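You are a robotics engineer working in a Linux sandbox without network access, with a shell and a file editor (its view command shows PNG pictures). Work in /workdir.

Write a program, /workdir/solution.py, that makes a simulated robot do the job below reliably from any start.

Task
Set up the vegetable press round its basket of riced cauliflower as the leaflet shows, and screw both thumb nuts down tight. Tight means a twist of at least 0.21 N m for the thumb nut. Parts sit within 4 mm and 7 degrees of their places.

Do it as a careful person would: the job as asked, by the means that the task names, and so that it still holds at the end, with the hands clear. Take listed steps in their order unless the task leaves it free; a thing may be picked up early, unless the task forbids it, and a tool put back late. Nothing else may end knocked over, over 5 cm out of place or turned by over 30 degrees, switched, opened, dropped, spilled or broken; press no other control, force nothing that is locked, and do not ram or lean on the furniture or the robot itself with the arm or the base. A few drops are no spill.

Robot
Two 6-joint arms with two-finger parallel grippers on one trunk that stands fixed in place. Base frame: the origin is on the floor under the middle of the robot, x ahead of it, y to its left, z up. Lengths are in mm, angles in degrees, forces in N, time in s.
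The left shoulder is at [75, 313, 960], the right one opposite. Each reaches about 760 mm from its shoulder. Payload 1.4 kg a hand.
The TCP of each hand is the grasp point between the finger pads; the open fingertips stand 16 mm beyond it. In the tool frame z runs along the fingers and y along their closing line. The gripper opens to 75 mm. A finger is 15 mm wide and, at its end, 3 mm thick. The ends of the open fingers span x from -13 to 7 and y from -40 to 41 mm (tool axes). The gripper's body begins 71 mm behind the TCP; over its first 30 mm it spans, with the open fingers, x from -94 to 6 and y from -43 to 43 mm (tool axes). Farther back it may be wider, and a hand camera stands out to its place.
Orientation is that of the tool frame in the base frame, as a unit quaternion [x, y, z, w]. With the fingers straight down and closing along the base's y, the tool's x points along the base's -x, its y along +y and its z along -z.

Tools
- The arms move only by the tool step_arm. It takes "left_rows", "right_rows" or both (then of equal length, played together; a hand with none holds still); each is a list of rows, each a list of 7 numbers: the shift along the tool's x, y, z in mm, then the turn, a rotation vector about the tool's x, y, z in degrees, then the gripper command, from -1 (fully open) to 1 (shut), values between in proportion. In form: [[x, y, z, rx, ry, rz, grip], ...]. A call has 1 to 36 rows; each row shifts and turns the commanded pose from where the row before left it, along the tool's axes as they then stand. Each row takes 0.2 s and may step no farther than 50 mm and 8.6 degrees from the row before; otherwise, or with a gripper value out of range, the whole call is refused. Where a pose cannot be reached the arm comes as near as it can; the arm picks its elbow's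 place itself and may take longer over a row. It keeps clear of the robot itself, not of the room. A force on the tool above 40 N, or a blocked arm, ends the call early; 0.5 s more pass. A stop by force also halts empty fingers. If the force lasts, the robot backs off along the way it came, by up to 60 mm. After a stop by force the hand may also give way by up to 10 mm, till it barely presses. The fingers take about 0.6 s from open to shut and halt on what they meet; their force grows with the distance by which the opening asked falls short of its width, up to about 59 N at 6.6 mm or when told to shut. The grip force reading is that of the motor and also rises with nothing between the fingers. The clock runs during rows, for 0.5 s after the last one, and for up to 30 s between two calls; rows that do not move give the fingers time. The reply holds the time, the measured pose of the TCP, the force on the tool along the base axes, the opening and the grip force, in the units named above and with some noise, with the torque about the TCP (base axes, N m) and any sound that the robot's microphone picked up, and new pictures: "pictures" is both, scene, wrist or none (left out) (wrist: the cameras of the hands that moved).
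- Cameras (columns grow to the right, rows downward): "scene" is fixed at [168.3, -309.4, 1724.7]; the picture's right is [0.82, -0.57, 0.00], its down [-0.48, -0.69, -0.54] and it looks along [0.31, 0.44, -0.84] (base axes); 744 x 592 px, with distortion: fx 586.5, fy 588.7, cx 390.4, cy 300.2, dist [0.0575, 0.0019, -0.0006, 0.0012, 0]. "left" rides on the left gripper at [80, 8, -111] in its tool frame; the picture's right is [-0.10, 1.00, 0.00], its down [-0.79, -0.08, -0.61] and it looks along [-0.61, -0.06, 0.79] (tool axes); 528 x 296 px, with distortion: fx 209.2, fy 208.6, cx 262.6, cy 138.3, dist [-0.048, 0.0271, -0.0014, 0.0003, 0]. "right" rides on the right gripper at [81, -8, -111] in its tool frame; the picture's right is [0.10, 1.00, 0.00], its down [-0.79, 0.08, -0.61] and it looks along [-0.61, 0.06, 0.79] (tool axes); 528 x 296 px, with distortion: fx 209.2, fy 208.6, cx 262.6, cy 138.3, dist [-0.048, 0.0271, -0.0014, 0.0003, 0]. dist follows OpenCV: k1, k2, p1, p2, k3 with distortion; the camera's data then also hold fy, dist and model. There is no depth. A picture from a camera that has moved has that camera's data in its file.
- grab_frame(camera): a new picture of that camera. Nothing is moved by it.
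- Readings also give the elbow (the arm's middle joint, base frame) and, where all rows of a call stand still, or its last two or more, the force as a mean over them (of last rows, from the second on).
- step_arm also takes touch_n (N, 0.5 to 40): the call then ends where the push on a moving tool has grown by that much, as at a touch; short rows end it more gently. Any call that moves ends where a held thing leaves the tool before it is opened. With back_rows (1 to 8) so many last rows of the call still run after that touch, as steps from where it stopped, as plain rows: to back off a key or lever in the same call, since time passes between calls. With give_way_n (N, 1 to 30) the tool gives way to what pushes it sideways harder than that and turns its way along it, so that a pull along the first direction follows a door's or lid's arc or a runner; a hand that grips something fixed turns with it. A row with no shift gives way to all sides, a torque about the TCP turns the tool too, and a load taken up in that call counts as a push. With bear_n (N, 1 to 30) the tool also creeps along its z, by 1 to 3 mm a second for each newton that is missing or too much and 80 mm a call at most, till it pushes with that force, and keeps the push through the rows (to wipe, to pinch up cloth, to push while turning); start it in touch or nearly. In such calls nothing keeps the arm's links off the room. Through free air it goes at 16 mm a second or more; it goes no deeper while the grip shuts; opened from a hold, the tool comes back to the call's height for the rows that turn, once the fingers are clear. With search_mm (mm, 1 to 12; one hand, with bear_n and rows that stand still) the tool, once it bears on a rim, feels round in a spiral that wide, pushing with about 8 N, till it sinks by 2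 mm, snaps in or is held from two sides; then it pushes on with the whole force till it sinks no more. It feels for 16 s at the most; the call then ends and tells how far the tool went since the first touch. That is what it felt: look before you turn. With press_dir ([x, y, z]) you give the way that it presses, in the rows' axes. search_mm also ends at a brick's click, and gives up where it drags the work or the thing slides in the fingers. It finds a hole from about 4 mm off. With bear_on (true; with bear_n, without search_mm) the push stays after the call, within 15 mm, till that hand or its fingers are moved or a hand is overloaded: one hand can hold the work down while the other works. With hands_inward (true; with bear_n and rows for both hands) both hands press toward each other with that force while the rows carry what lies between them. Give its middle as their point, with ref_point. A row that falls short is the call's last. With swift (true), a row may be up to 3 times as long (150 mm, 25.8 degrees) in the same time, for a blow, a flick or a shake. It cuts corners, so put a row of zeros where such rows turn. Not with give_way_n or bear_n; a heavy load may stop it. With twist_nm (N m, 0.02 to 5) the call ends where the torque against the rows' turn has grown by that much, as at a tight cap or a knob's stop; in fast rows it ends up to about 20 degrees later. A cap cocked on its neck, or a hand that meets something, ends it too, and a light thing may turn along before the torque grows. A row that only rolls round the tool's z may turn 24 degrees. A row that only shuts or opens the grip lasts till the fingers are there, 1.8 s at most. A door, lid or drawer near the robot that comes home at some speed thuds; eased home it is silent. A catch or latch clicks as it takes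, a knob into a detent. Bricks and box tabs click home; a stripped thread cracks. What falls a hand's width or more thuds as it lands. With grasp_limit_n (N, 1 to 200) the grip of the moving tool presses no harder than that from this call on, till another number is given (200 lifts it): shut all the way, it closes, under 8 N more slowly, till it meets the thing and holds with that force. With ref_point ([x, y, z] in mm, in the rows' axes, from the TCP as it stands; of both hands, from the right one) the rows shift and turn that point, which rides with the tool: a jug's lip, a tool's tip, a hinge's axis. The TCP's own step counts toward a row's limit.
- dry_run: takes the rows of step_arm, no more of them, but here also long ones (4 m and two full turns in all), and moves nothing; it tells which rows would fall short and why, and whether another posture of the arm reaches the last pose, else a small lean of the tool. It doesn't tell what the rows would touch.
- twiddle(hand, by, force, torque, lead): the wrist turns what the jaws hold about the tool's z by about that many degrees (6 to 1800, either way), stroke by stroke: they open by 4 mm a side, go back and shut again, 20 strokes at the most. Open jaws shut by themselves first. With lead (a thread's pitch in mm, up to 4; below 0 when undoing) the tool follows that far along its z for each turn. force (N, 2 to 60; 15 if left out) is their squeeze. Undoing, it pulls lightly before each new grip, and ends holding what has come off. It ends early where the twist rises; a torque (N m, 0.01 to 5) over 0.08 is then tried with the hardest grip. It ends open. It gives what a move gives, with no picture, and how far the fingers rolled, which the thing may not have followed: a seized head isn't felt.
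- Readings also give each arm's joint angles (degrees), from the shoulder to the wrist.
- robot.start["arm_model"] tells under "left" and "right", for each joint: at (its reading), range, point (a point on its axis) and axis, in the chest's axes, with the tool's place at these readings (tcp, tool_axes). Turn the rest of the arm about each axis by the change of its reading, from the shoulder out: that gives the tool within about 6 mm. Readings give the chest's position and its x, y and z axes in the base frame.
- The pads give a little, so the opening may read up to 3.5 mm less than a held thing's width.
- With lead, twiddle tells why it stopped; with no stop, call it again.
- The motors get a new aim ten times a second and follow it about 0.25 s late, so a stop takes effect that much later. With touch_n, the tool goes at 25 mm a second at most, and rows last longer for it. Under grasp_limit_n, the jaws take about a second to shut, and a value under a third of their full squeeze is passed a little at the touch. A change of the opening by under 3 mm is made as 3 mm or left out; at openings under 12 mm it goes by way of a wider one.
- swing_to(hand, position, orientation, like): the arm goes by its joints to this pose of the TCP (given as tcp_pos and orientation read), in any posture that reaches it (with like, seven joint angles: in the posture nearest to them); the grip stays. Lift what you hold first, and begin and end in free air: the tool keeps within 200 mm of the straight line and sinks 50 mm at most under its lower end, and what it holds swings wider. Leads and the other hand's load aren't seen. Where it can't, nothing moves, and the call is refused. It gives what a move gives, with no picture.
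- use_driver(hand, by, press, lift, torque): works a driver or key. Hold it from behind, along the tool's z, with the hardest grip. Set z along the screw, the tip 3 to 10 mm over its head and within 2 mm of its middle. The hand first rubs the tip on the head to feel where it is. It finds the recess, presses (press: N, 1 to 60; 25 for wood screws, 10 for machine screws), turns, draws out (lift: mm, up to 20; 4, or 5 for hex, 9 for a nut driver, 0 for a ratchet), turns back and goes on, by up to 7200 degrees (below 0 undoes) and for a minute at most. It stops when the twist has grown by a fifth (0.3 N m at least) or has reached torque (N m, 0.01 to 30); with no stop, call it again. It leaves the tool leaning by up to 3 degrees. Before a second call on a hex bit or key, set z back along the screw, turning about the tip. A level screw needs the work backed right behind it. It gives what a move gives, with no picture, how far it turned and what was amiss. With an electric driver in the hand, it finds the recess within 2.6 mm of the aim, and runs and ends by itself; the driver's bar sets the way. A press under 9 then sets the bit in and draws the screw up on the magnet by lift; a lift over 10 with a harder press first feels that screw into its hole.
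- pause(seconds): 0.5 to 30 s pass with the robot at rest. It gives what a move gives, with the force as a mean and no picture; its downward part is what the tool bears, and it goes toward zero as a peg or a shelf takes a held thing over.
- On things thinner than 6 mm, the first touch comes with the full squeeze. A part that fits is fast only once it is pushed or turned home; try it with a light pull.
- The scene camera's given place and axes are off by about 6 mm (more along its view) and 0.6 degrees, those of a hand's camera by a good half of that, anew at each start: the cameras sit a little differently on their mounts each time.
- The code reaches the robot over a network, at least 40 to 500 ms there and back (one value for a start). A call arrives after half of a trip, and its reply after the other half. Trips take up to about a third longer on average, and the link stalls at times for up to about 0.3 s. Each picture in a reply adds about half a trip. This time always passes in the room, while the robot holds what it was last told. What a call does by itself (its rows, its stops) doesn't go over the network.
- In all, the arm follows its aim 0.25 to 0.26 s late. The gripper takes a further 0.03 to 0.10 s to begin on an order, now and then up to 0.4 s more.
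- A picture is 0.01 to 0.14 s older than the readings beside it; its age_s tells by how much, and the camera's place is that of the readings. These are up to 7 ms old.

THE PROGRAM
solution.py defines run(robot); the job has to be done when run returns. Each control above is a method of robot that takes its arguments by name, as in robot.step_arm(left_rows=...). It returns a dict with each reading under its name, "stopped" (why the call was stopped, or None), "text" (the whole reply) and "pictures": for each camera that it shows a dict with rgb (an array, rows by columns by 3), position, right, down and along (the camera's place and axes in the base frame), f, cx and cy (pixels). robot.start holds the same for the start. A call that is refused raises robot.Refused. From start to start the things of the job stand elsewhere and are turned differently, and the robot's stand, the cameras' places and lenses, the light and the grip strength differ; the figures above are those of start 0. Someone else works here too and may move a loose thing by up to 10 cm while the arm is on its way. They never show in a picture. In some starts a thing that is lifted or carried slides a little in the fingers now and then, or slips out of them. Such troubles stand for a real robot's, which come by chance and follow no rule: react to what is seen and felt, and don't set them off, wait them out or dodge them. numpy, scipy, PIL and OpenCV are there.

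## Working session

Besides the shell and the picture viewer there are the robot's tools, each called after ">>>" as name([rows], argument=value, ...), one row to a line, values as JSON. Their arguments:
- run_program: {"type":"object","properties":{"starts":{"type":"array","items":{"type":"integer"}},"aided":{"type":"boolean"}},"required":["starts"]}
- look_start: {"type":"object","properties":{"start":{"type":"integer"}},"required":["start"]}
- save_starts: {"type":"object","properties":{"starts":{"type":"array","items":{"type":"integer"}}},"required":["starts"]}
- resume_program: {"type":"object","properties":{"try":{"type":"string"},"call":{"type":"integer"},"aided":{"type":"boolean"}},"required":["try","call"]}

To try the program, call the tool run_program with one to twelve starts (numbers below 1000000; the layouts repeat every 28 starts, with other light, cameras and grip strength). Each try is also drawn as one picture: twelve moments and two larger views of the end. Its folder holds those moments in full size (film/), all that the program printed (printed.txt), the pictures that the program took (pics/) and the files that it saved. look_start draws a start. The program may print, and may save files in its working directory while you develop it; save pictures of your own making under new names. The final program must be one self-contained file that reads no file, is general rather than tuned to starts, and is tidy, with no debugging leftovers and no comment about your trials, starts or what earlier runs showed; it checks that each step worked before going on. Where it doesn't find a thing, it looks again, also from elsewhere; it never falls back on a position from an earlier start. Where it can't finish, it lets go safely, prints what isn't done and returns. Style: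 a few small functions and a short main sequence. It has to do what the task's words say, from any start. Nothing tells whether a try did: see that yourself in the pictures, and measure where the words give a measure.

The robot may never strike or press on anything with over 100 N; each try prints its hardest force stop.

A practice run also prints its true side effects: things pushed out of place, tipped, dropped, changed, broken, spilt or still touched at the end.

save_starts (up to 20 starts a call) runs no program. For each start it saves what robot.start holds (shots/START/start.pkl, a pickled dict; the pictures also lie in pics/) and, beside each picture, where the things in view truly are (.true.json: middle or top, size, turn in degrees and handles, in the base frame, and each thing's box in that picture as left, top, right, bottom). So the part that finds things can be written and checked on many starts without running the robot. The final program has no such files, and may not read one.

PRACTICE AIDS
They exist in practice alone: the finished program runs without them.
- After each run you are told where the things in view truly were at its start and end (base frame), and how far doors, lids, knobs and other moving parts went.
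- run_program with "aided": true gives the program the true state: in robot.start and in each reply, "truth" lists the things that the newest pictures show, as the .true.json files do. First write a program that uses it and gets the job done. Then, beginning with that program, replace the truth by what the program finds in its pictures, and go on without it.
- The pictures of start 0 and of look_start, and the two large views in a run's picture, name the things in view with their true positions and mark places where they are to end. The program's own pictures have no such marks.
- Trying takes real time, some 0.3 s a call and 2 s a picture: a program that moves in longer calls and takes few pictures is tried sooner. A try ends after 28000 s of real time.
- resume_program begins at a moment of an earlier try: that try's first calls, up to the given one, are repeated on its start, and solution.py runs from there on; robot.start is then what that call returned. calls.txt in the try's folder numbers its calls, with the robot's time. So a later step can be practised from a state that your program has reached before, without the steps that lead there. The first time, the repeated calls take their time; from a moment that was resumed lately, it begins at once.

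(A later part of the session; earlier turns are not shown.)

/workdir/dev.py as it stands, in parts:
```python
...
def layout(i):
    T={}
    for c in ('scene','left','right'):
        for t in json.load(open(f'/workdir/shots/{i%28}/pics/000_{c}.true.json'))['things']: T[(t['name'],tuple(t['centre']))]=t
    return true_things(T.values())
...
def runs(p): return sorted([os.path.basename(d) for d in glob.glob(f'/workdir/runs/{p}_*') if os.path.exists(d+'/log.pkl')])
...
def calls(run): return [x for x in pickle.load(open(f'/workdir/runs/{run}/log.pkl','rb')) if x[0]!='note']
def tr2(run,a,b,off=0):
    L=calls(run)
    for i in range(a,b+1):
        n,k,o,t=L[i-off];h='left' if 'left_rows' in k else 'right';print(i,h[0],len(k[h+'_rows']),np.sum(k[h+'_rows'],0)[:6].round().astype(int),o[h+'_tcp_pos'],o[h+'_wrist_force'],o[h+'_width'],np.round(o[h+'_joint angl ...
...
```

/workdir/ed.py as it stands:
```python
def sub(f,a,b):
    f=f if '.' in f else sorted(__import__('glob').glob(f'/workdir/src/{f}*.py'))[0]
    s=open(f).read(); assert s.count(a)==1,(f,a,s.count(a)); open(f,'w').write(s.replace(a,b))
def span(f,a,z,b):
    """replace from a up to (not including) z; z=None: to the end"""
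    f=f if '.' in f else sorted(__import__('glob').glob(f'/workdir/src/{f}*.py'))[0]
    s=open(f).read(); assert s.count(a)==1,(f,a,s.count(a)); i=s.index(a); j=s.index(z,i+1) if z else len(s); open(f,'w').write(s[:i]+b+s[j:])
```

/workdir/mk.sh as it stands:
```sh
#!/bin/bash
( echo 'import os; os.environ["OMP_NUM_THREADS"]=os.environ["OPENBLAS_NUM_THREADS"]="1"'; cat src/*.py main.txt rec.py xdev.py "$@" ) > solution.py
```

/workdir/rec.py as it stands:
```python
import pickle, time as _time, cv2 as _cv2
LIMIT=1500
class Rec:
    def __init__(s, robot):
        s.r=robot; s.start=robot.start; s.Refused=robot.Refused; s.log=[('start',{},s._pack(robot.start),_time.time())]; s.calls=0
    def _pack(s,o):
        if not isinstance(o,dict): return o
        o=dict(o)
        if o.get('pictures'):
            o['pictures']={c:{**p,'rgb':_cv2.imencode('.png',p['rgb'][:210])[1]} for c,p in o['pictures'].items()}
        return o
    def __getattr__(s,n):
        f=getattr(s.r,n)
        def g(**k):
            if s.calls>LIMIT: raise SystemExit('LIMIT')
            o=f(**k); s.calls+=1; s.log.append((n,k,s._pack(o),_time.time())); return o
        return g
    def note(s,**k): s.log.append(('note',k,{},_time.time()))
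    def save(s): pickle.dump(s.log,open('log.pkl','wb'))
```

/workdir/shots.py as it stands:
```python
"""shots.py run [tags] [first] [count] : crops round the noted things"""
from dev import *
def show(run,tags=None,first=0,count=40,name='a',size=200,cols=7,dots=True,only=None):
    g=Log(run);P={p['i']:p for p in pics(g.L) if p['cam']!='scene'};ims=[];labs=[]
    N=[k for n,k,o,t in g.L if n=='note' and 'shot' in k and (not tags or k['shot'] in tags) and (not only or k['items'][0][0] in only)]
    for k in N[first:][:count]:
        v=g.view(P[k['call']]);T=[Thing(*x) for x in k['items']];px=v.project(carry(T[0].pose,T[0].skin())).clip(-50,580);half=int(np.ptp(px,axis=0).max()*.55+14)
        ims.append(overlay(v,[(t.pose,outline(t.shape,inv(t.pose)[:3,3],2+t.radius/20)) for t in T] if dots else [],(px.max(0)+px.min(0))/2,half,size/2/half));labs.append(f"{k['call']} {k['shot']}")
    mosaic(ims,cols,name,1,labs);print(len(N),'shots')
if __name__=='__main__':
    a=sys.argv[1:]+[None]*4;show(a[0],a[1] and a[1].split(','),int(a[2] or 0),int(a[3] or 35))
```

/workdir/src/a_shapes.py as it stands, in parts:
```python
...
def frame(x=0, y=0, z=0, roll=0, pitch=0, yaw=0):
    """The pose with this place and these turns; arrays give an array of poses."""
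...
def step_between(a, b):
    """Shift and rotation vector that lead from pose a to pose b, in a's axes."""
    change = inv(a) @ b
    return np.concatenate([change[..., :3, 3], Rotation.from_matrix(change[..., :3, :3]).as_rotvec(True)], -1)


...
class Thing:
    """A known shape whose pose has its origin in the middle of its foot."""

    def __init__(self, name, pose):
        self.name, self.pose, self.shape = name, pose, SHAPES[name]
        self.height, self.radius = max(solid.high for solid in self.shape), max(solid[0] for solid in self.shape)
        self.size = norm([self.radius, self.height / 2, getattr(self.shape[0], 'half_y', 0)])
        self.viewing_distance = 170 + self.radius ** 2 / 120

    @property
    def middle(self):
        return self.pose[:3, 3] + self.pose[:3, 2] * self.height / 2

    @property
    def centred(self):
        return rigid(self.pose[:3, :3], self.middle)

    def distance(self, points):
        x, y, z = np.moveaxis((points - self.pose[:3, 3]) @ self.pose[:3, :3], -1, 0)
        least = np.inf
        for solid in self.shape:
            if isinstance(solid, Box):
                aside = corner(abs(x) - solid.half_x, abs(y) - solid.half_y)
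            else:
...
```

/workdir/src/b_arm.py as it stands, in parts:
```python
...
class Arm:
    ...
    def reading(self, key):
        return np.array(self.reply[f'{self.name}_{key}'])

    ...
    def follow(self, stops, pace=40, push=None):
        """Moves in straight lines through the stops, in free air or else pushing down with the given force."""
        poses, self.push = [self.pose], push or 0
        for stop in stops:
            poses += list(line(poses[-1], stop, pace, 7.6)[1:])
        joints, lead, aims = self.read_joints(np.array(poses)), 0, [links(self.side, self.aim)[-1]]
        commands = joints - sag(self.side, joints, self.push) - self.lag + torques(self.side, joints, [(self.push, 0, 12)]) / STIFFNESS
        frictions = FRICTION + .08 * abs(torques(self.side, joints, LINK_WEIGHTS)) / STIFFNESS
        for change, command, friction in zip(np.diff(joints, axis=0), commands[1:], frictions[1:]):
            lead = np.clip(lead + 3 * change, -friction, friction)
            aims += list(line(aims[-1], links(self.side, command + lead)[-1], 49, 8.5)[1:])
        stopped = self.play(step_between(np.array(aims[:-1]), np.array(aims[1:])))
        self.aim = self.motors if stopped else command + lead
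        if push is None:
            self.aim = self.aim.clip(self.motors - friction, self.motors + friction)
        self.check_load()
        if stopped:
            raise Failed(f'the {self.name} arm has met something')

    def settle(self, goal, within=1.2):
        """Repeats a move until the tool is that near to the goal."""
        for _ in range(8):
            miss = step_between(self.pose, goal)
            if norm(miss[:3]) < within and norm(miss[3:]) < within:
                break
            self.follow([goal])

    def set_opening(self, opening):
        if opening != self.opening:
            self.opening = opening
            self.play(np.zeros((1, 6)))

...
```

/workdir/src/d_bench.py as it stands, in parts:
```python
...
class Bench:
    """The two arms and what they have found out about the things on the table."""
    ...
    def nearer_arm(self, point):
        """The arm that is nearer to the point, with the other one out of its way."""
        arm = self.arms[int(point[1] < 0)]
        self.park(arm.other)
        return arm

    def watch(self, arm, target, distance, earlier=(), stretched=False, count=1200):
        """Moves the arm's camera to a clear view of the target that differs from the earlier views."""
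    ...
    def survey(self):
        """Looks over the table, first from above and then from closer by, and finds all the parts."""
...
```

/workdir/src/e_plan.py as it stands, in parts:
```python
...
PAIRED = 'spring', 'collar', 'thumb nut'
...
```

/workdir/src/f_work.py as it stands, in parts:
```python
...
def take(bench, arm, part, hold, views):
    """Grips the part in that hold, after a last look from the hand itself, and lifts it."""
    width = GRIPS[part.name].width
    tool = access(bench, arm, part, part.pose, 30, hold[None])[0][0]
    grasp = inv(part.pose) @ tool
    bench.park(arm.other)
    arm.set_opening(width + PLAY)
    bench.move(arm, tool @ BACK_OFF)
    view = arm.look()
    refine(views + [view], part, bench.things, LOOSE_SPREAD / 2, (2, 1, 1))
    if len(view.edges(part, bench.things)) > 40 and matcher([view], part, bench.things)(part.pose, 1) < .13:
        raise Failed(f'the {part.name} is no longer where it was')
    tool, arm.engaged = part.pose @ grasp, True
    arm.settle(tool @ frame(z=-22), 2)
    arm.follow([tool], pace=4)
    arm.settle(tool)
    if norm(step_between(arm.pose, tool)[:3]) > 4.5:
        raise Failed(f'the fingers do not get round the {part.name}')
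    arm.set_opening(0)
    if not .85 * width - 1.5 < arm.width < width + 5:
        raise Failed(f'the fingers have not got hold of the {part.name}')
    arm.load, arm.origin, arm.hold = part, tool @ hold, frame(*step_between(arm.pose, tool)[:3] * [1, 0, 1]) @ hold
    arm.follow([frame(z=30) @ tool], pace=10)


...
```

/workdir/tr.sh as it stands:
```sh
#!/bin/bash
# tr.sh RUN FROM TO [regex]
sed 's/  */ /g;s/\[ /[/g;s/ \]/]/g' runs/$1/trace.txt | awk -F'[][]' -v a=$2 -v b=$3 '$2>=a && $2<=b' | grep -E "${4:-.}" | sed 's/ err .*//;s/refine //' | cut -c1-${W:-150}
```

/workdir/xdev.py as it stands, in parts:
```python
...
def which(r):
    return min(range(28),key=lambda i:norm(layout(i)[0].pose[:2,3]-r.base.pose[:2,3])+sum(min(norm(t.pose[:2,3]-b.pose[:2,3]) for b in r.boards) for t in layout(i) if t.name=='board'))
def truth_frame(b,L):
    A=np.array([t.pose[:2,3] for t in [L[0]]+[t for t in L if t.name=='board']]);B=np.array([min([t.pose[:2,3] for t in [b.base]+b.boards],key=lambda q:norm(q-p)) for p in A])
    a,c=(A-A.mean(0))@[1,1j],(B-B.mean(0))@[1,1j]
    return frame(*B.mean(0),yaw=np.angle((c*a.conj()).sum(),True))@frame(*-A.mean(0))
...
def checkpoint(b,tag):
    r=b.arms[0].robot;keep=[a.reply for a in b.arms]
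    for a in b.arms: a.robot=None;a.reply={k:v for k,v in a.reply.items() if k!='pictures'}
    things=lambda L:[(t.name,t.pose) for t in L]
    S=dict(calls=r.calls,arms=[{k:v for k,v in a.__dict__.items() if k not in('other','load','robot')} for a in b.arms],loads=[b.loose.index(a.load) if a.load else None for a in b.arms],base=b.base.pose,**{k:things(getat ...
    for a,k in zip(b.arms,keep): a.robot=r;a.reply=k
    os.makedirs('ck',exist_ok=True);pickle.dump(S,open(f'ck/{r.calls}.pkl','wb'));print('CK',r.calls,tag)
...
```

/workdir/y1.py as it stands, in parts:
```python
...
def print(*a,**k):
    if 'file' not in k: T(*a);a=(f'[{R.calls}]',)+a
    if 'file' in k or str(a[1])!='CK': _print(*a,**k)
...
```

View /workdir/v/a.png

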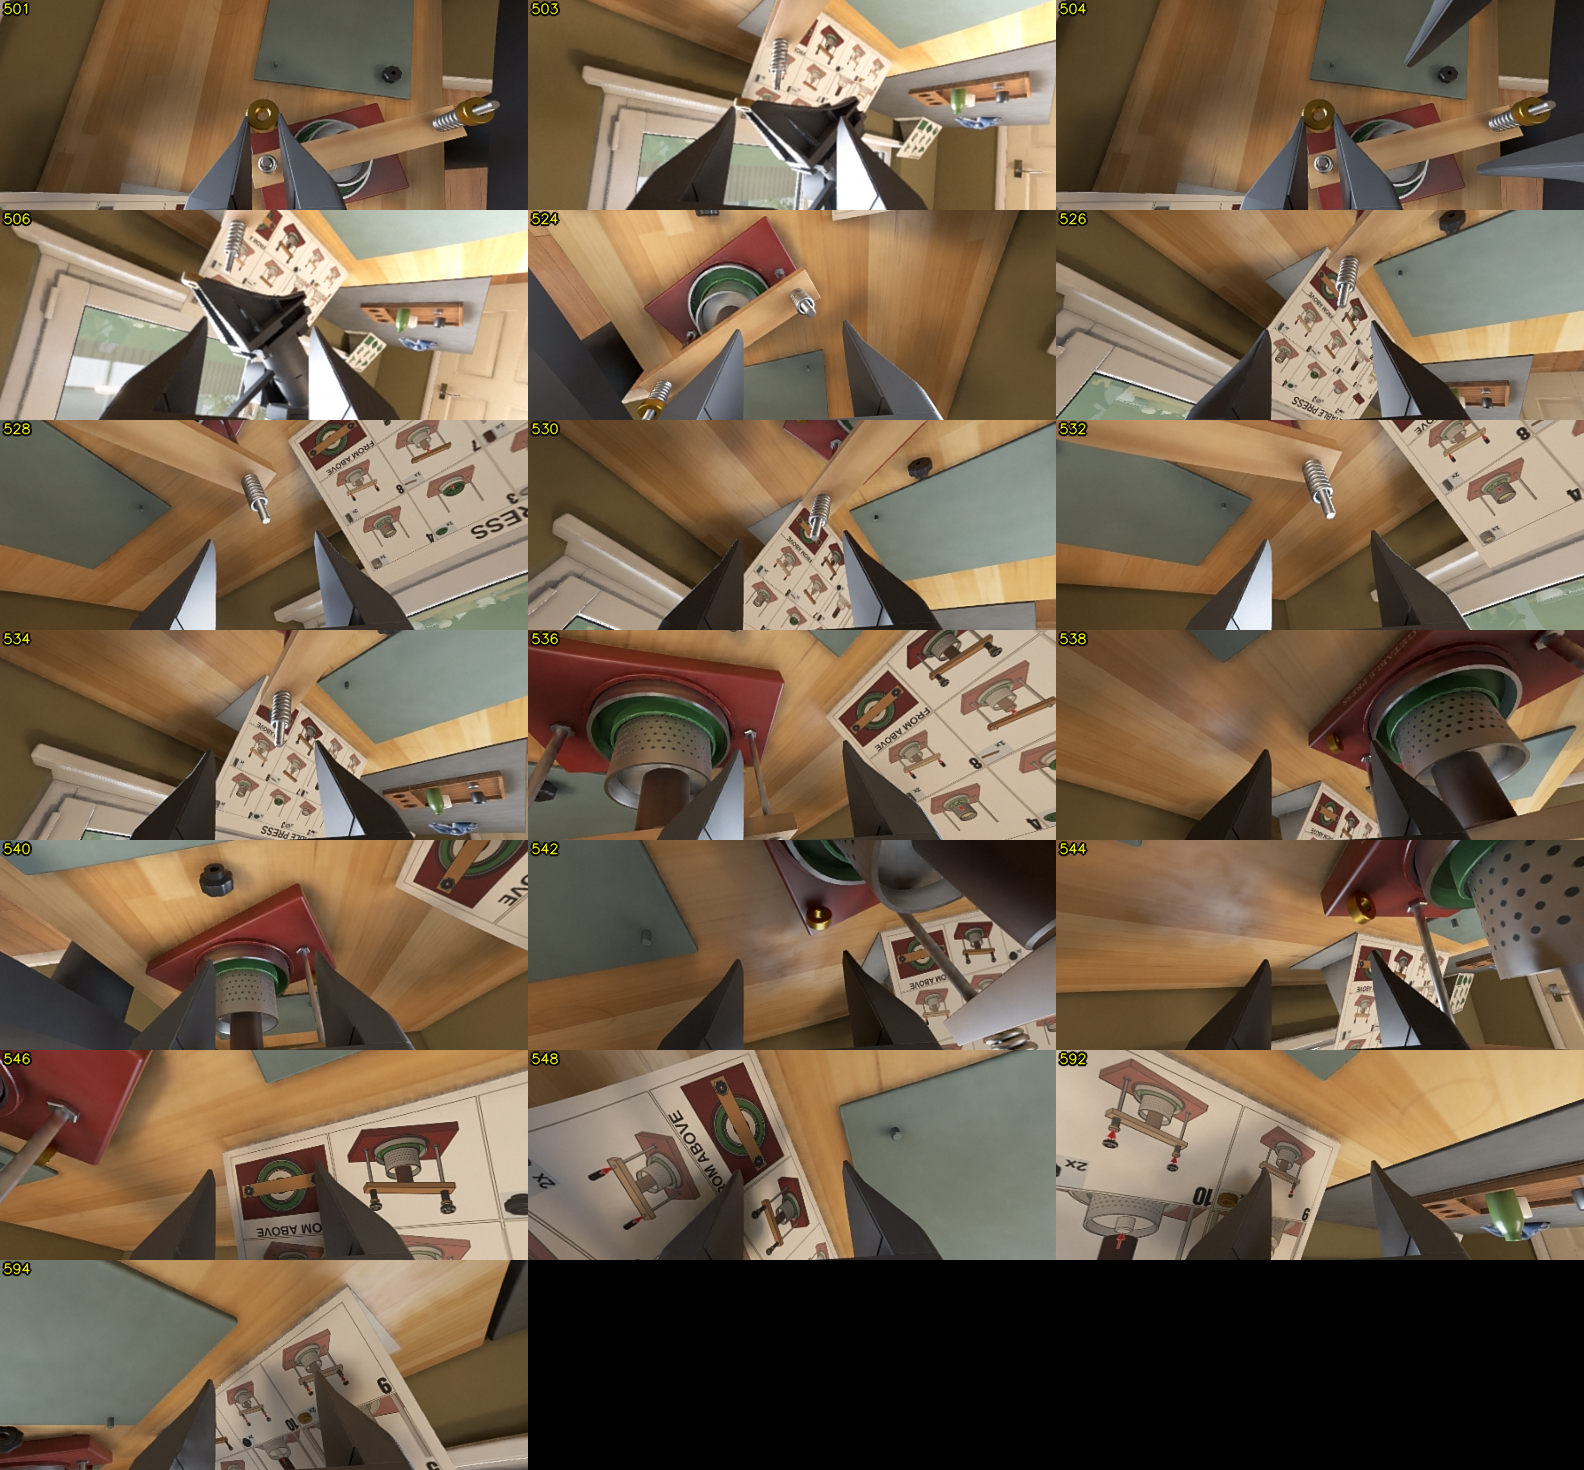

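```bash
cd /workdir && ./tr.sh 030_start5 640 692; python3 - <<'E'
from dev import *
tr2('030_start5',672,701)
for r in runs('025')+runs('026')+runs('027')+runs('028')+runs('030'):
    F={'left':[],'right':[]}
    for n,k,o,t in calls(r):
        if k.get('pictures'):
            h='left' if 'left_rows' in k else 'right';F[h].append(norm(o[h+'_wrist_force']))
    print(r[4:],*[np.percentile(f,[50,100]).round(1) for f in F.values()],end='; ')
E
```

```text
[645] lower feel_in 10.0 left 9.8 3 calls [-0.1 -0.4 9.9] [365.7 59.9 979.4]
[657] lower feel_in 9.8 left 9.3 3 calls [1.2 -0.5 9.5] [365.8 57.3 978.9]
[669] lower feel_in 9.1 left 9.0 3 calls [0.6 -0.8 8.6] [363.6 57.4 978.1]
[679] lower feel_in 8.7 left 8.7 3 calls [-0.4 -0.1 8.5] [366.6 60.8 977.9]
[691] lower feel_in 8.6 left 8.6 3 calls [0.9 -0.1 8.6] [364.3 61. 978.1]
672 l 1 [-1  5  0  0  0 -1] [364.1, 59.9, 1004.7] [-1.6, 2.1, 10.6] 32.2 [ 37  -3   0 109  31  85  -3] 
673 l 1 [-1  2 -1 -1  0  1] [364.4, 60.0, 1004.7] [-1.9, 0.9, 11.1] 32.2 [ 36  -3   0 109  32  85  -3] 
674 l 1 [ 0  1 -1 -1 -1  0] [364.5, 59.5, 1005.2] [0.0, -0.5, 11.8] 32.2 [ 37  -3   0 109  32  85  -2] 
675 l 1 [ 1  2  0 -1  0  0] [364.6, 59.8, 1005.3] [-0.4, -1.4, 12.1] 32.2 [ 37  -3   0 109  31  85  -2] 
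676 l 1 [ 1  2  2 -1  1  0] [364.1, 60.7, 1004.7] [-1.7, -0.2, 12.3] 32.2 [ 37  -3   0 109  32  86  -3] 
677 l 3 [6 0 7 0 0 0] [364.6, 60.2, 1004.9] [-1.8, -0.3, 15.5] 32.2 [ 37  -3   0 110  30  86  -3] 
678 l 2 [16 -1  0  0  4 -1] [363.9, 61.0, 1003.6] [-1.8, 0.1, 17.0] 32.2 [ 37  -3   0 110  31  86  -3] 
679 l 1 [-20   1  -7   0  -4   0] [364.5, 60.5, 1004.5] [-2.8, -0.3, 11.6] 32.2 [ 37  -3   0 109  31  86  -3] 
680 l 1 [-3  0 -3  0  0  0] [364.5, 60.5, 1004.7] [-1.0, 0.0, 9.9] 32.2 [ 37  -3   0 109  32  86  -3] 
681 l 1 [ 3 -3 -1  0 -1  0] [364.3, 60.6, 1005.2] [-0.4, -1.3, 12.1] 32.2 [ 37  -3   0 110  31  87  -2] 
682 l 1 [ 2 -3 -2  1  1  0] [363.6, 60.3, 1005.0] [0.6, -2.4, 10.3] 32.2 [ 37  -3   0 110  31  87  -2] 
683 l 1 [1 0 0 0 0 0] [363.7, 60.6, 1004.8] [1.3, -0.9, 8.4] 32.2 [ 37  -3   0 110  31  87  -2] 
684 l 1 [ 5 -1  0  0  1  0] [363.5, 60.8, 1004.9] [0.4, -2.1, 8.4] 32.2 [ 37  -3   0 110  31  87  -2] 
685 l 1 [ 0  0 -1  0  0  0] [363.4, 60.8, 1004.9] [1.1, -3.0, 11.0] 32.2 [ 37  -3   0 110  31  87  -3] 
686 l 1 [ 1 -2 -1  0  0  0] [363.1, 60.8, 1004.8] [1.5, -2.2, 7.6] 32.2 [ 37  -3   0 110  31  86  -3] 
687 l 1 [-1  0  0  0  0  0] [363.1, 60.8, 1004.9] [1.2, -1.2, 10.3] 32.2 [ 37  -3   0 110  31  86  -3] 
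688 l 1 [2 0 0 0 0 0] [362.7, 61.0, 1004.7] [1.7, -1.5, 10.7] 32.2 [ 37  -3   0 110  31  86  -3] 
689 l 3 [5 1 7 0 0 0] [362.5, 61.6, 1004.8] [1.1, -1.4, 12.6] 32.2 [ 37  -4   0 110  31  86  -2] 
690 l 2 [21  0  3  0  5  0] [361.7, 61.6, 1003.8] [1.1, -1.9, 14.7] 32.2 [ 37  -4   0 110  31  86  -3] 
691 l 1 [-24  -1  -9   0  -5   0] [362.6, 61.1, 1004.7] [0.0, -0.5, 9.3] 32.2 [ 37  -3   0 110  32  86  -2] 
692 l 1 [-1 -1 -5  0 -1  0] [361.1, 60.1, 1005.2] [1.9, -1.4, 8.4] 32.2 [ 37  -3   0 110  32  86  -2] 
693 l 1 [-8  3  9  0 -1  0] [363.0, 61.4, 1004.6] [-0.8, 0.2, 11.7] 32.2 [ 37  -3   0 109  32  86  -3] 
694 l 1 [-2  3  3 -1  0 -1] [363.5, 61.4, 1004.5] [-1.9, 1.2, 11.8] 32.2 [ 37  -3   0 109  32  86  -3] 
695 l 1 [2 1 4 0 0 0] [363.9, 61.2, 1004.5] [-1.2, -0.4, 13.7] 32.2 [ 37  -2   0 109  32  86  -3] 
696 l 1 [-2  0  1  0 -1  1] [364.5, 60.7, 1005.1] [-2.5, -0.4, 14.8] 32.2 [ 37  -3   0 109  32  86  -3] 
697 l 1 [-7  1  0  0 -1  0] [364.9, 60.6, 1005.1] [-2.7, 1.0, 15.1] 32.2 [ 37  -3   0 109  32  86  -2] 
698 l 1 [ 3 -1  3  0  0  1] [365.1, 60.9, 1004.7] [-3.1, 1.5, 15.4] 32.2 [ 37  -2   0 109  32  86  -3] 
699 l 1 [-2  0  1  0  0  0] [365.2, 60.7, 1004.8] [-3.6, 1.5, 15.5] 32.2 [ 37  -2   0 109  32  86  -3] 
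700 l 1 [ 0  0  1  0  0 -1] [365.4, 60.4, 1004.7] [-3.7, 1.5, 16.2] 32.2 [ 37  -3   0 109  32  86  -2] 
701 l 3 [5 1 5 0 0 1] [371.6, 58.2, 998.5] [-2.8, 1.1, 18.0] 31.0 [ 37  -2   0 111  28  87  -3] 
start143 [2.  3.4] [2.  3.4]; start144 [1.6 3.7] [1.7 3.2]; start146 [1.9 3. ] [1.8 3.3]; start147 [1.9 2.5] [1.9 3.2]; start150 [1.3 3.2] [2.1 3.4]; start151 [1.6 2.7] [1.9 3.5]; start152 [1.7 2.9] [1.4 2.3]; start153 [1.6 3.1] [1.9 4.1]; start154 [1.6 3.4] [2.2 3.8]; start155 [1.5 2.4] [1.9 3.8]; start158 [1.8 3.4] [2.  3.2]; start159 [1.7 3. ] [1.8 4.1]; start160 [1.6 2.5] [1.6 2.7]; start161 [1.8 3.2] [1.8 3.3]; start162 [1.2 2. ] [1.5 2.7]; start163 [1.7 2.9] [2. 5.]; start164 [1.8 2.8] [2.2 3.6]; start165 [2.1 3.7] [2.2 3. ]; start173 [1.5 4.3] [1.5 2.6]; start1 [1.5 3.7] [1.7 4. ]; start2 [2.  3.5] [1.9 4.9]; start4 [1.6 3.7] [1.9 4.4]; start6 [1.4 3.2] [1.5 4.2]; start15 [1.6 4.2] [1.9 4.8]; start18 [1.7 4.3] [1.9 5.6]; start24 [1.8 4. ] [1.9 4.7]; start25 [2.  4.9] [1.8 4.9]; start16 [2.3 4.5] [1.5 4.2]; start18 [1.7 3.9] [2.  4.6]; start5 [2.  3.9] [1.5 3.6]; start7 [2.  4.2] [2.3 5. ]; 
```

```bash
cd /workdir && ./tr.sh 030_start5 600 645; python3 - <<'E'
from dev import *
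tr2('030_start5',626,660)
from shots import show
show('030_start5',['take','align'],0,40,only=['thumb nut'],size=220)
E
```

```text
[600] align 0.18 [0.17 0.16] d [-1. 3. -5.1] [-0.2 -3.1 0.] lean 3.3
[603] align 0.18 [0.19 0.15] d [1.6 -0.6 2.4] [10.2 11.2 0.] lean 12.7
[606] align 0.21 [0.24 0.16] d [0.3 1.6 0.9] [5.4 0.4 0.1] lean 17.5
[609] align 0.18 [0.19 0.14] d [0.3 -0.8 -0.9] [-1.4 1.6 0.] lean 17.1
[621] lower feel_in 11.5 left 11.2 3 calls [1.3 -0.7 11.6] [366.9 58. 981.1]
[633] lower feel_in 10.3 left 10.2 3 calls [-0. -0.3 10.4] [364.4 59.2 979.8]
[645] lower feel_in 10.0 left 9.8 3 calls [-0.1 -0.4 9.9] [365.7 59.9 979.4]
626 l 1 [4 1 1 0 1 0] [364.2, 59.2, 1007.1] [-1.2, 0.2, 4.4] 32.2 [ 37  -3   0 110  31  86  -2] 
627 l 1 [ 3 -2  1  1  1  0] [363.6, 58.3, 1007.0] [0.4, 0.3, 4.9] 32.2 [ 37  -3   0 109  31  86  -2] 
628 l 1 [ 4 -1  0  0  1  0] [363.5, 58.4, 1007.1] [1.2, -0.9, 7.3] 32.2 [ 37  -3   0 109  31  86  -2] 
629 l 1 [2 2 0 0 0 0] [364.1, 59.4, 1006.7] [-0.4, 0.9, 7.3] 32.2 [ 37  -3   0 109  31  86  -2] 
630 l 1 [1 0 0 0 0 0] [363.4, 58.4, 1006.5] [-1.0, -0.4, 7.5] 32.2 [ 37  -3   0 109  31  86  -2] 
631 l 3 [ 0 -1  4  1 -1  1] [363.8, 58.9, 1006.5] [-0.3, 0.6, 10.3] 32.2 [ 37  -4   0 110  30  86  -2] 
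632 l 2 [17  2  1 -1  5 -1] [362.5, 60.1, 1005.3] [-1.6, 0.9, 9.6] 32.2 [ 37  -3   0 110  31  86  -2] 
633 l 1 [-21  -2  -7   1  -4   1] [363.1, 60.0, 1006.5] [0.2, 0.7, 5.0] 32.2 [ 37  -3   0 109  32  86  -3] 
634 l 1 [ 1  1  0 -1  0 -1] [362.9, 59.3, 1006.9] [0.0, -0.4, 6.9] 32.2 [ 37  -3   0 109  32  86  -2] 
635 l 1 [1 1 4 1 0 1] [363.3, 59.6, 1006.9] [0.8, -0.1, 8.2] 32.2 [ 37  -3   0 109  31  86  -3] 
636 l 1 [ 1  1  1  0  0 -1] [363.5, 59.8, 1006.3] [-0.1, -0.4, 7.1] 32.2 [ 37  -3   0 109  32  86  -3] 
637 l 1 [ 0  3  0 -1  0  0] [363.9, 60.3, 1006.1] [-1.9, 0.0, 7.7] 32.2 [ 37  -3   0 109  32  86  -2] 
638 l 1 [2 1 3 0 0 0] [364.3, 60.7, 1006.1] [-1.0, 0.1, 9.3] 32.2 [ 37  -3   0 109  32  86  -3] 
639 l 1 [ 0 -1  0  0  0  0] [363.6, 60.2, 1006.3] [-0.3, 0.4, 10.0] 32.2 [ 37  -3   0 109  32  86  -2] 
640 l 1 [1 1 2 0 0 1] [363.3, 59.5, 1006.1] [-0.9, 0.8, 11.8] 32.2 [ 37  -3   0 109  32  86  -2] 
641 l 1 [1 1 0 0 0 0] [364.0, 60.6, 1006.1] [-0.3, 0.2, 10.8] 32.2 [ 37  -3   0 109  32  86  -2] 
642 l 1 [0 2 0 0 0 0] [364.2, 60.8, 1006.1] [-1.0, -0.6, 9.7] 32.2 [ 37  -3   0 109  32  86  -2] 
643 l 3 [ 3 -1  4  0  0  0] [364.2, 60.8, 1005.9] [-1.6, 0.2, 12.8] 32.2 [ 37  -3   0 110  31  86  -2] 
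644 l 2 [17  0  1  0  4  0] [363.4, 61.6, 1004.8] [-0.8, -1.6, 12.2] 32.2 [ 37  -3   0 110  31  86  -2] 
645 l 1 [-22  -1  -9   0  -4   0] [364.4, 60.6, 1006.0] [-1.7, 0.0, 6.6] 32.2 [ 37  -3   0 109  32  86  -2] 
646 l 1 [ 0  0 -1  0 -1  0] [364.3, 60.3, 1006.3] [-0.3, 0.1, 8.3] 32.2 [ 37  -3   0 109  32  86  -2] 
647 l 1 [ 1 -4  3  0  0 -1] [363.4, 58.7, 1006.1] [-1.6, 1.0, 11.9] 32.2 [ 37  -3   0 109  32  86  -2] 
648 l 1 [ 1 -2  1  0  0  0] [363.3, 58.5, 1006.1] [-0.9, 0.1, 11.9] 32.2 [ 37  -3   0 109  32  87  -2] 
649 l 1 [ 1 -2  1  1  0  1] [363.1, 58.2, 1005.9] [-2.7, 2.1, 10.1] 32.2 [ 38  -3   0 109  32  87  -2] 
650 l 1 [ 0 -1  0  0  0  0] [362.9, 58.2, 1006.2] [-0.7, -0.3, 9.9] 32.2 [ 38  -3   0 109  32  87  -2] 
651 l 1 [0 0 0 0 0 0] [362.9, 58.0, 1006.1] [-1.4, 2.6, 10.9] 32.2 [ 38  -3   0 109  32  87  -2] 
652 l 1 [ 1 -1  1  0  0  0] [362.9, 58.1, 1006.1] [-1.1, 0.8, 10.6] 32.2 [ 38  -3   0 109  31  87  -2] 
653 l 1 [ 0 -1  1  0  0  0] [363.2, 58.3, 1006.1] [-1.2, 1.1, 10.8] 32.2 [ 37  -3   0 109  31  87  -2] 
654 l 1 [ 1  0  2  0  0 -1] [363.0, 57.9, 1005.9] [-1.8, 1.3, 11.2] 32.2 [ 38  -3   0 109  32  87  -2] 
655 l 3 [4 0 5 0 0 0] [363.2, 57.0, 1005.5] [-1.6, 3.1, 15.1] 32.2 [ 38  -3   0 110  31  87  -2] 
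656 l 2 [16  0  0  0  4  0] [362.6, 57.7, 1004.7] [-1.8, 2.0, 15.3] 32.2 [ 38  -3   0 110  31  86  -2] 
657 l 1 [-21   2  -8  -1  -4   0] [364.5, 57.9, 1005.6] [-2.0, 3.4, 12.3] 32.2 [ 37  -3   0 109  32  87  -2] 
658 l 1 [ 1 -2 -4  1  0  0] [363.6, 57.1, 1006.1] [0.5, 0.1, 11.6] 32.2 [ 37  -3   0 109  32  87  -2] 
659 l 1 [ 1 -3  0  0  0  0] [363.2, 56.3, 1006.1] [0.8, 1.1, 10.5] 32.2 [ 38  -3   0 109  31  86  -2] 
660 l 1 [ 5  0 -1  0  1  0] [362.2, 57.2, 1006.0] [0.5, 0.1, 9.9] 32.2 [ 38  -4   0 110  30  87  -2] 
19 shots
```

View /workdir/v/a.png

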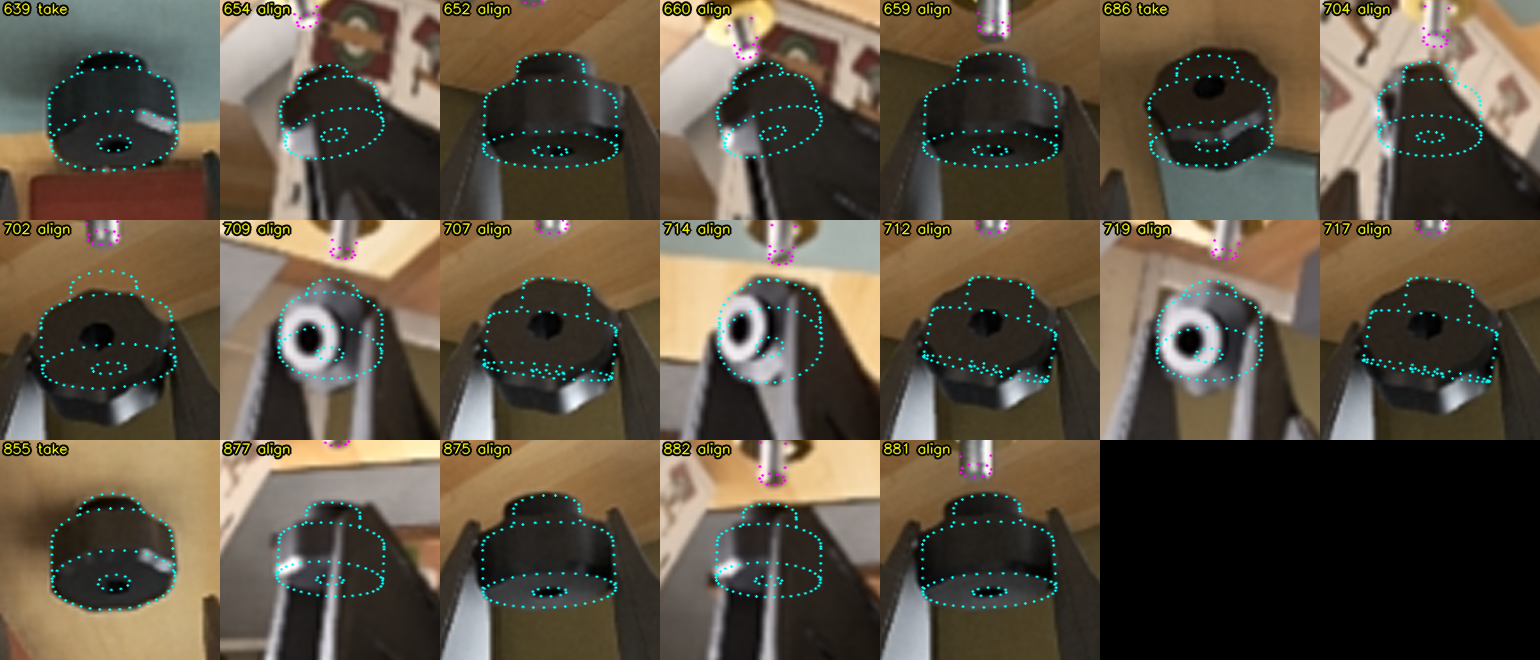

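```bash
cd /workdir && ./tr.sh 030_start5 575 600; python3 - <<'E'
from dev import *
from shots import show
print([t.raw for t in layout(5) if t.name=='thumb nut'])
show('030_start5',['inspect'],0,40,only=['thumb nut'],size=220)
for i in range(28):
    print(i,[(t.name[-3:],t.raw['tilt'],t.raw['centre'][2]) for t in layout(i) if t.name in PAIRED and t.raw['tilt']>5],end=';')
E
```

```text
[576] sits_at 0.43 [0.43 0.39] d [-0.5 -0.1 -0.9] [-3.1 0.5 -0.] lean 3.2
[580] inspect 0.42 [0.46 0.34] d [0.1 -0.8 0.9] [1.1 1.5 0.1] lean 87.6
[580] spot thumb nut 2 2500 0.64 [210. -158. 753.] 26
[580] inspect 0.32 [0.41 0.2] d [-0.5 0.8 0.3] [0.5 -0.5 0.5] lean 25.9
[580] take thumb nut left tilt 40 [209. -157. 753.] 26
[583] take 0.3 [0.42 0.2 0.23] d [0.4 -0.7 1.2] [0.1 0.2 0.1] lean 26.2
[596] width 32.5 [-2.1 0. -1.4]
[600] align 0.18 [0.17 0.16] d [-1. 3. -5.1] [-0.2 -3.1 0.] lean 3.3
[{'name': 'thumb nut', 'centre': [330.0, 168.0, 758.0], 'size': [31.0, 31.0, 21.0], 'yaw': -92.0, 'tilt': 0, 'foot_top_z': [748.0, 769.0], 'box': [535, 114, 558, 132]}, {'name': 'thumb nut', 'centre': [213.0, -158.0, 756.0], 'size': [31.0, 31.0, 21.0], 'yaw': -176.0, 'tilt': 90, 'foot_top_z': [740.0, 771.0], 'box': [413, 23, 439, 47]}]
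6 shots
0 [('lar', 33, 750.0), ('nut', 46, 754.0)];1 [('lar', 34, 750.0)];2 [];3 [('nut', 90, 756.0)];4 [('lar', 33, 750.0)];5 [('lar', 25, 749.0), ('nut', 90, 756.0)];6 [];7 [('lar', 27, 749.0), ('nut', 90, 756.0)];8 [];9 [('lar', 29, 750.0)];10 [];11 [];12 [('lar', 20, 748.0)];13 [('ing', 90, 748.0), ('nut', 46, 754.0)];14 [];15 [('ing', 90, 748.0), ('lar', 38, 750.0)];16 [];17 [('nut', 46, 754.0)];18 [('ing', 90, 748.0), ('lar', 23, 749.0), ('nut', 90, 756.0)];19 [('ing', 90, 748.0), ('lar', 28, 749.0), ('nut', 46, 754.0)];20 [('ing', 90, 748.0), ('lar', 25, 749.0)];21 [];22 [('ing', 90, 748.0), ('nut', 46, 754.0)];23 [('nut', 90, 756.0)];24 [('nut', 90, 756.0)];25 [('ing', 90, 748.0), ('nut', 47, 754.0)];26 [('lar', 23, 749.0)];27 [('lar', 22, 749.0), ('nut', 46, 754.0)];
```

View /workdir/v/a.png

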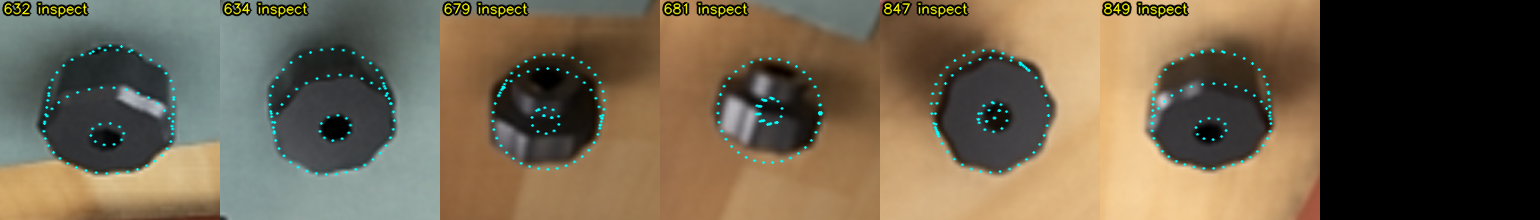

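```bash
cd /workdir && python3 - <<'E'
from dev import *
F=[];G={}
for r in runs('027')+runs('028')+runs('030'):
    for n,k,o,t in calls(r):
        for h in('left','right'):
            if len(k.get(h+'_rows',[]))>8 and norm(np.sum(k[h+'_rows'],0)[:3])>90:
                w=o[h+'_width'];(F if o[h+'_gripper_force']<15 else G.setdefault(round(w/3)*3,[])).append(o[h+'_wrist_force'])
F=np.array(F);print(len(F),F.mean(0),F.std(0),np.percentile(norm(F,axis=1),[50,90,99,100]),np.percentile(F[:,2],[1,50,90,99,100]))
for w in sorted(G): g=np.array(G[w]);print(w,len(g),g.mean(0),g[:,2].min(),norm(g,axis=1).max().round(1))
E
```

```text
1064 [-1.05 -0.15 -0.35] [1.98 1.34 0.96] [2.12 4.55 6.02 6.16] [-2.7  -0.3   0.8   1.94  2.3 ]
0 3 [1.33 0.17 0.  ] -0.3 3.0
3 22 [-1.13  0.24 -1.23] -3.6 5.1
6 13 [-0.69 -0.7  -2.65] -4.4 7.5
15 9 [1.   0.34 0.69] -1.3 3.8
18 8 [ 0.01 -1.3  -0.14] -3.1 5.8
21 23 [-1.5  -0.68 -0.81] -2.3 5.3
24 6 [ 0.17 -0.27 -0.85] -2.4 3.3
30 5 [ 0.44 -0.32  0.34] -2.0 3.3
33 11 [0.81 0.19 0.72] -1.1 4.3
36 11 [-1.87 -1.4  -2.1 ] -3.9 6.4
42 13 [-0.84  1.   -0.94] -2.4 4.6
```

```bash
cd /workdir && python3 - <<'E'
from ed import *
sub('b','''    @property
    def motors(self):''','''    @property
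    def touching(self):
        force = self.reading('wrist_force')
        return force[2] > 4.5 or norm(force) > 10

    @property
    def motors(self):''')
sub('b','        if push is None:\n','        if push is None and not self.touching:\n')
span('b','    def settle(','    def set_opening','''    def settle(self, goal, within=1.2):
        """Repeats a move until the tool is that near to the goal; if it meets something, it eases off."""
        for _ in range(8):
            miss = step_between(self.pose, goal)
            if norm(miss[:3]) < within and norm(miss[3:]) < within:
                break
            self.follow([goal])
            if self.touching:
                self.follow([frame(z=2) @ self.pose], push=0)
                break

''')
sub('f',"frame(*step_between(arm.pose, tool)[:3] * [1, 0, 1]) @ hold","frame(*step_between(arm.pose, tool)[:3].clip(-5, 5) * [1, 0, 1]) @ hold")
E
cat > x13.py <<'E'
def main(r):
    b=Bench(r);b.survey();checkpoint(b,'survey');L=layout(which(b));M=truth_frame(b,L);n=0
    for t in L:
        if t.name in PAIRED and t.raw['tilt']>5:
            c=(M@[*t.raw['centre'],1])[:3]
            for k in range(3):
                arm,views=b.nearer_arm(c),[];calls=[]
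                for _ in range(3): views.append(b.watch(arm,c,172,views));calls.append(len(r.log)-1)
                r.note(shot='set',calls=calls,name=t.name,centre=c,tilt=t.raw['tilt'],yaw=t.raw['yaw'])
E
./mk.sh x13.py
```

```text
(no output)
```

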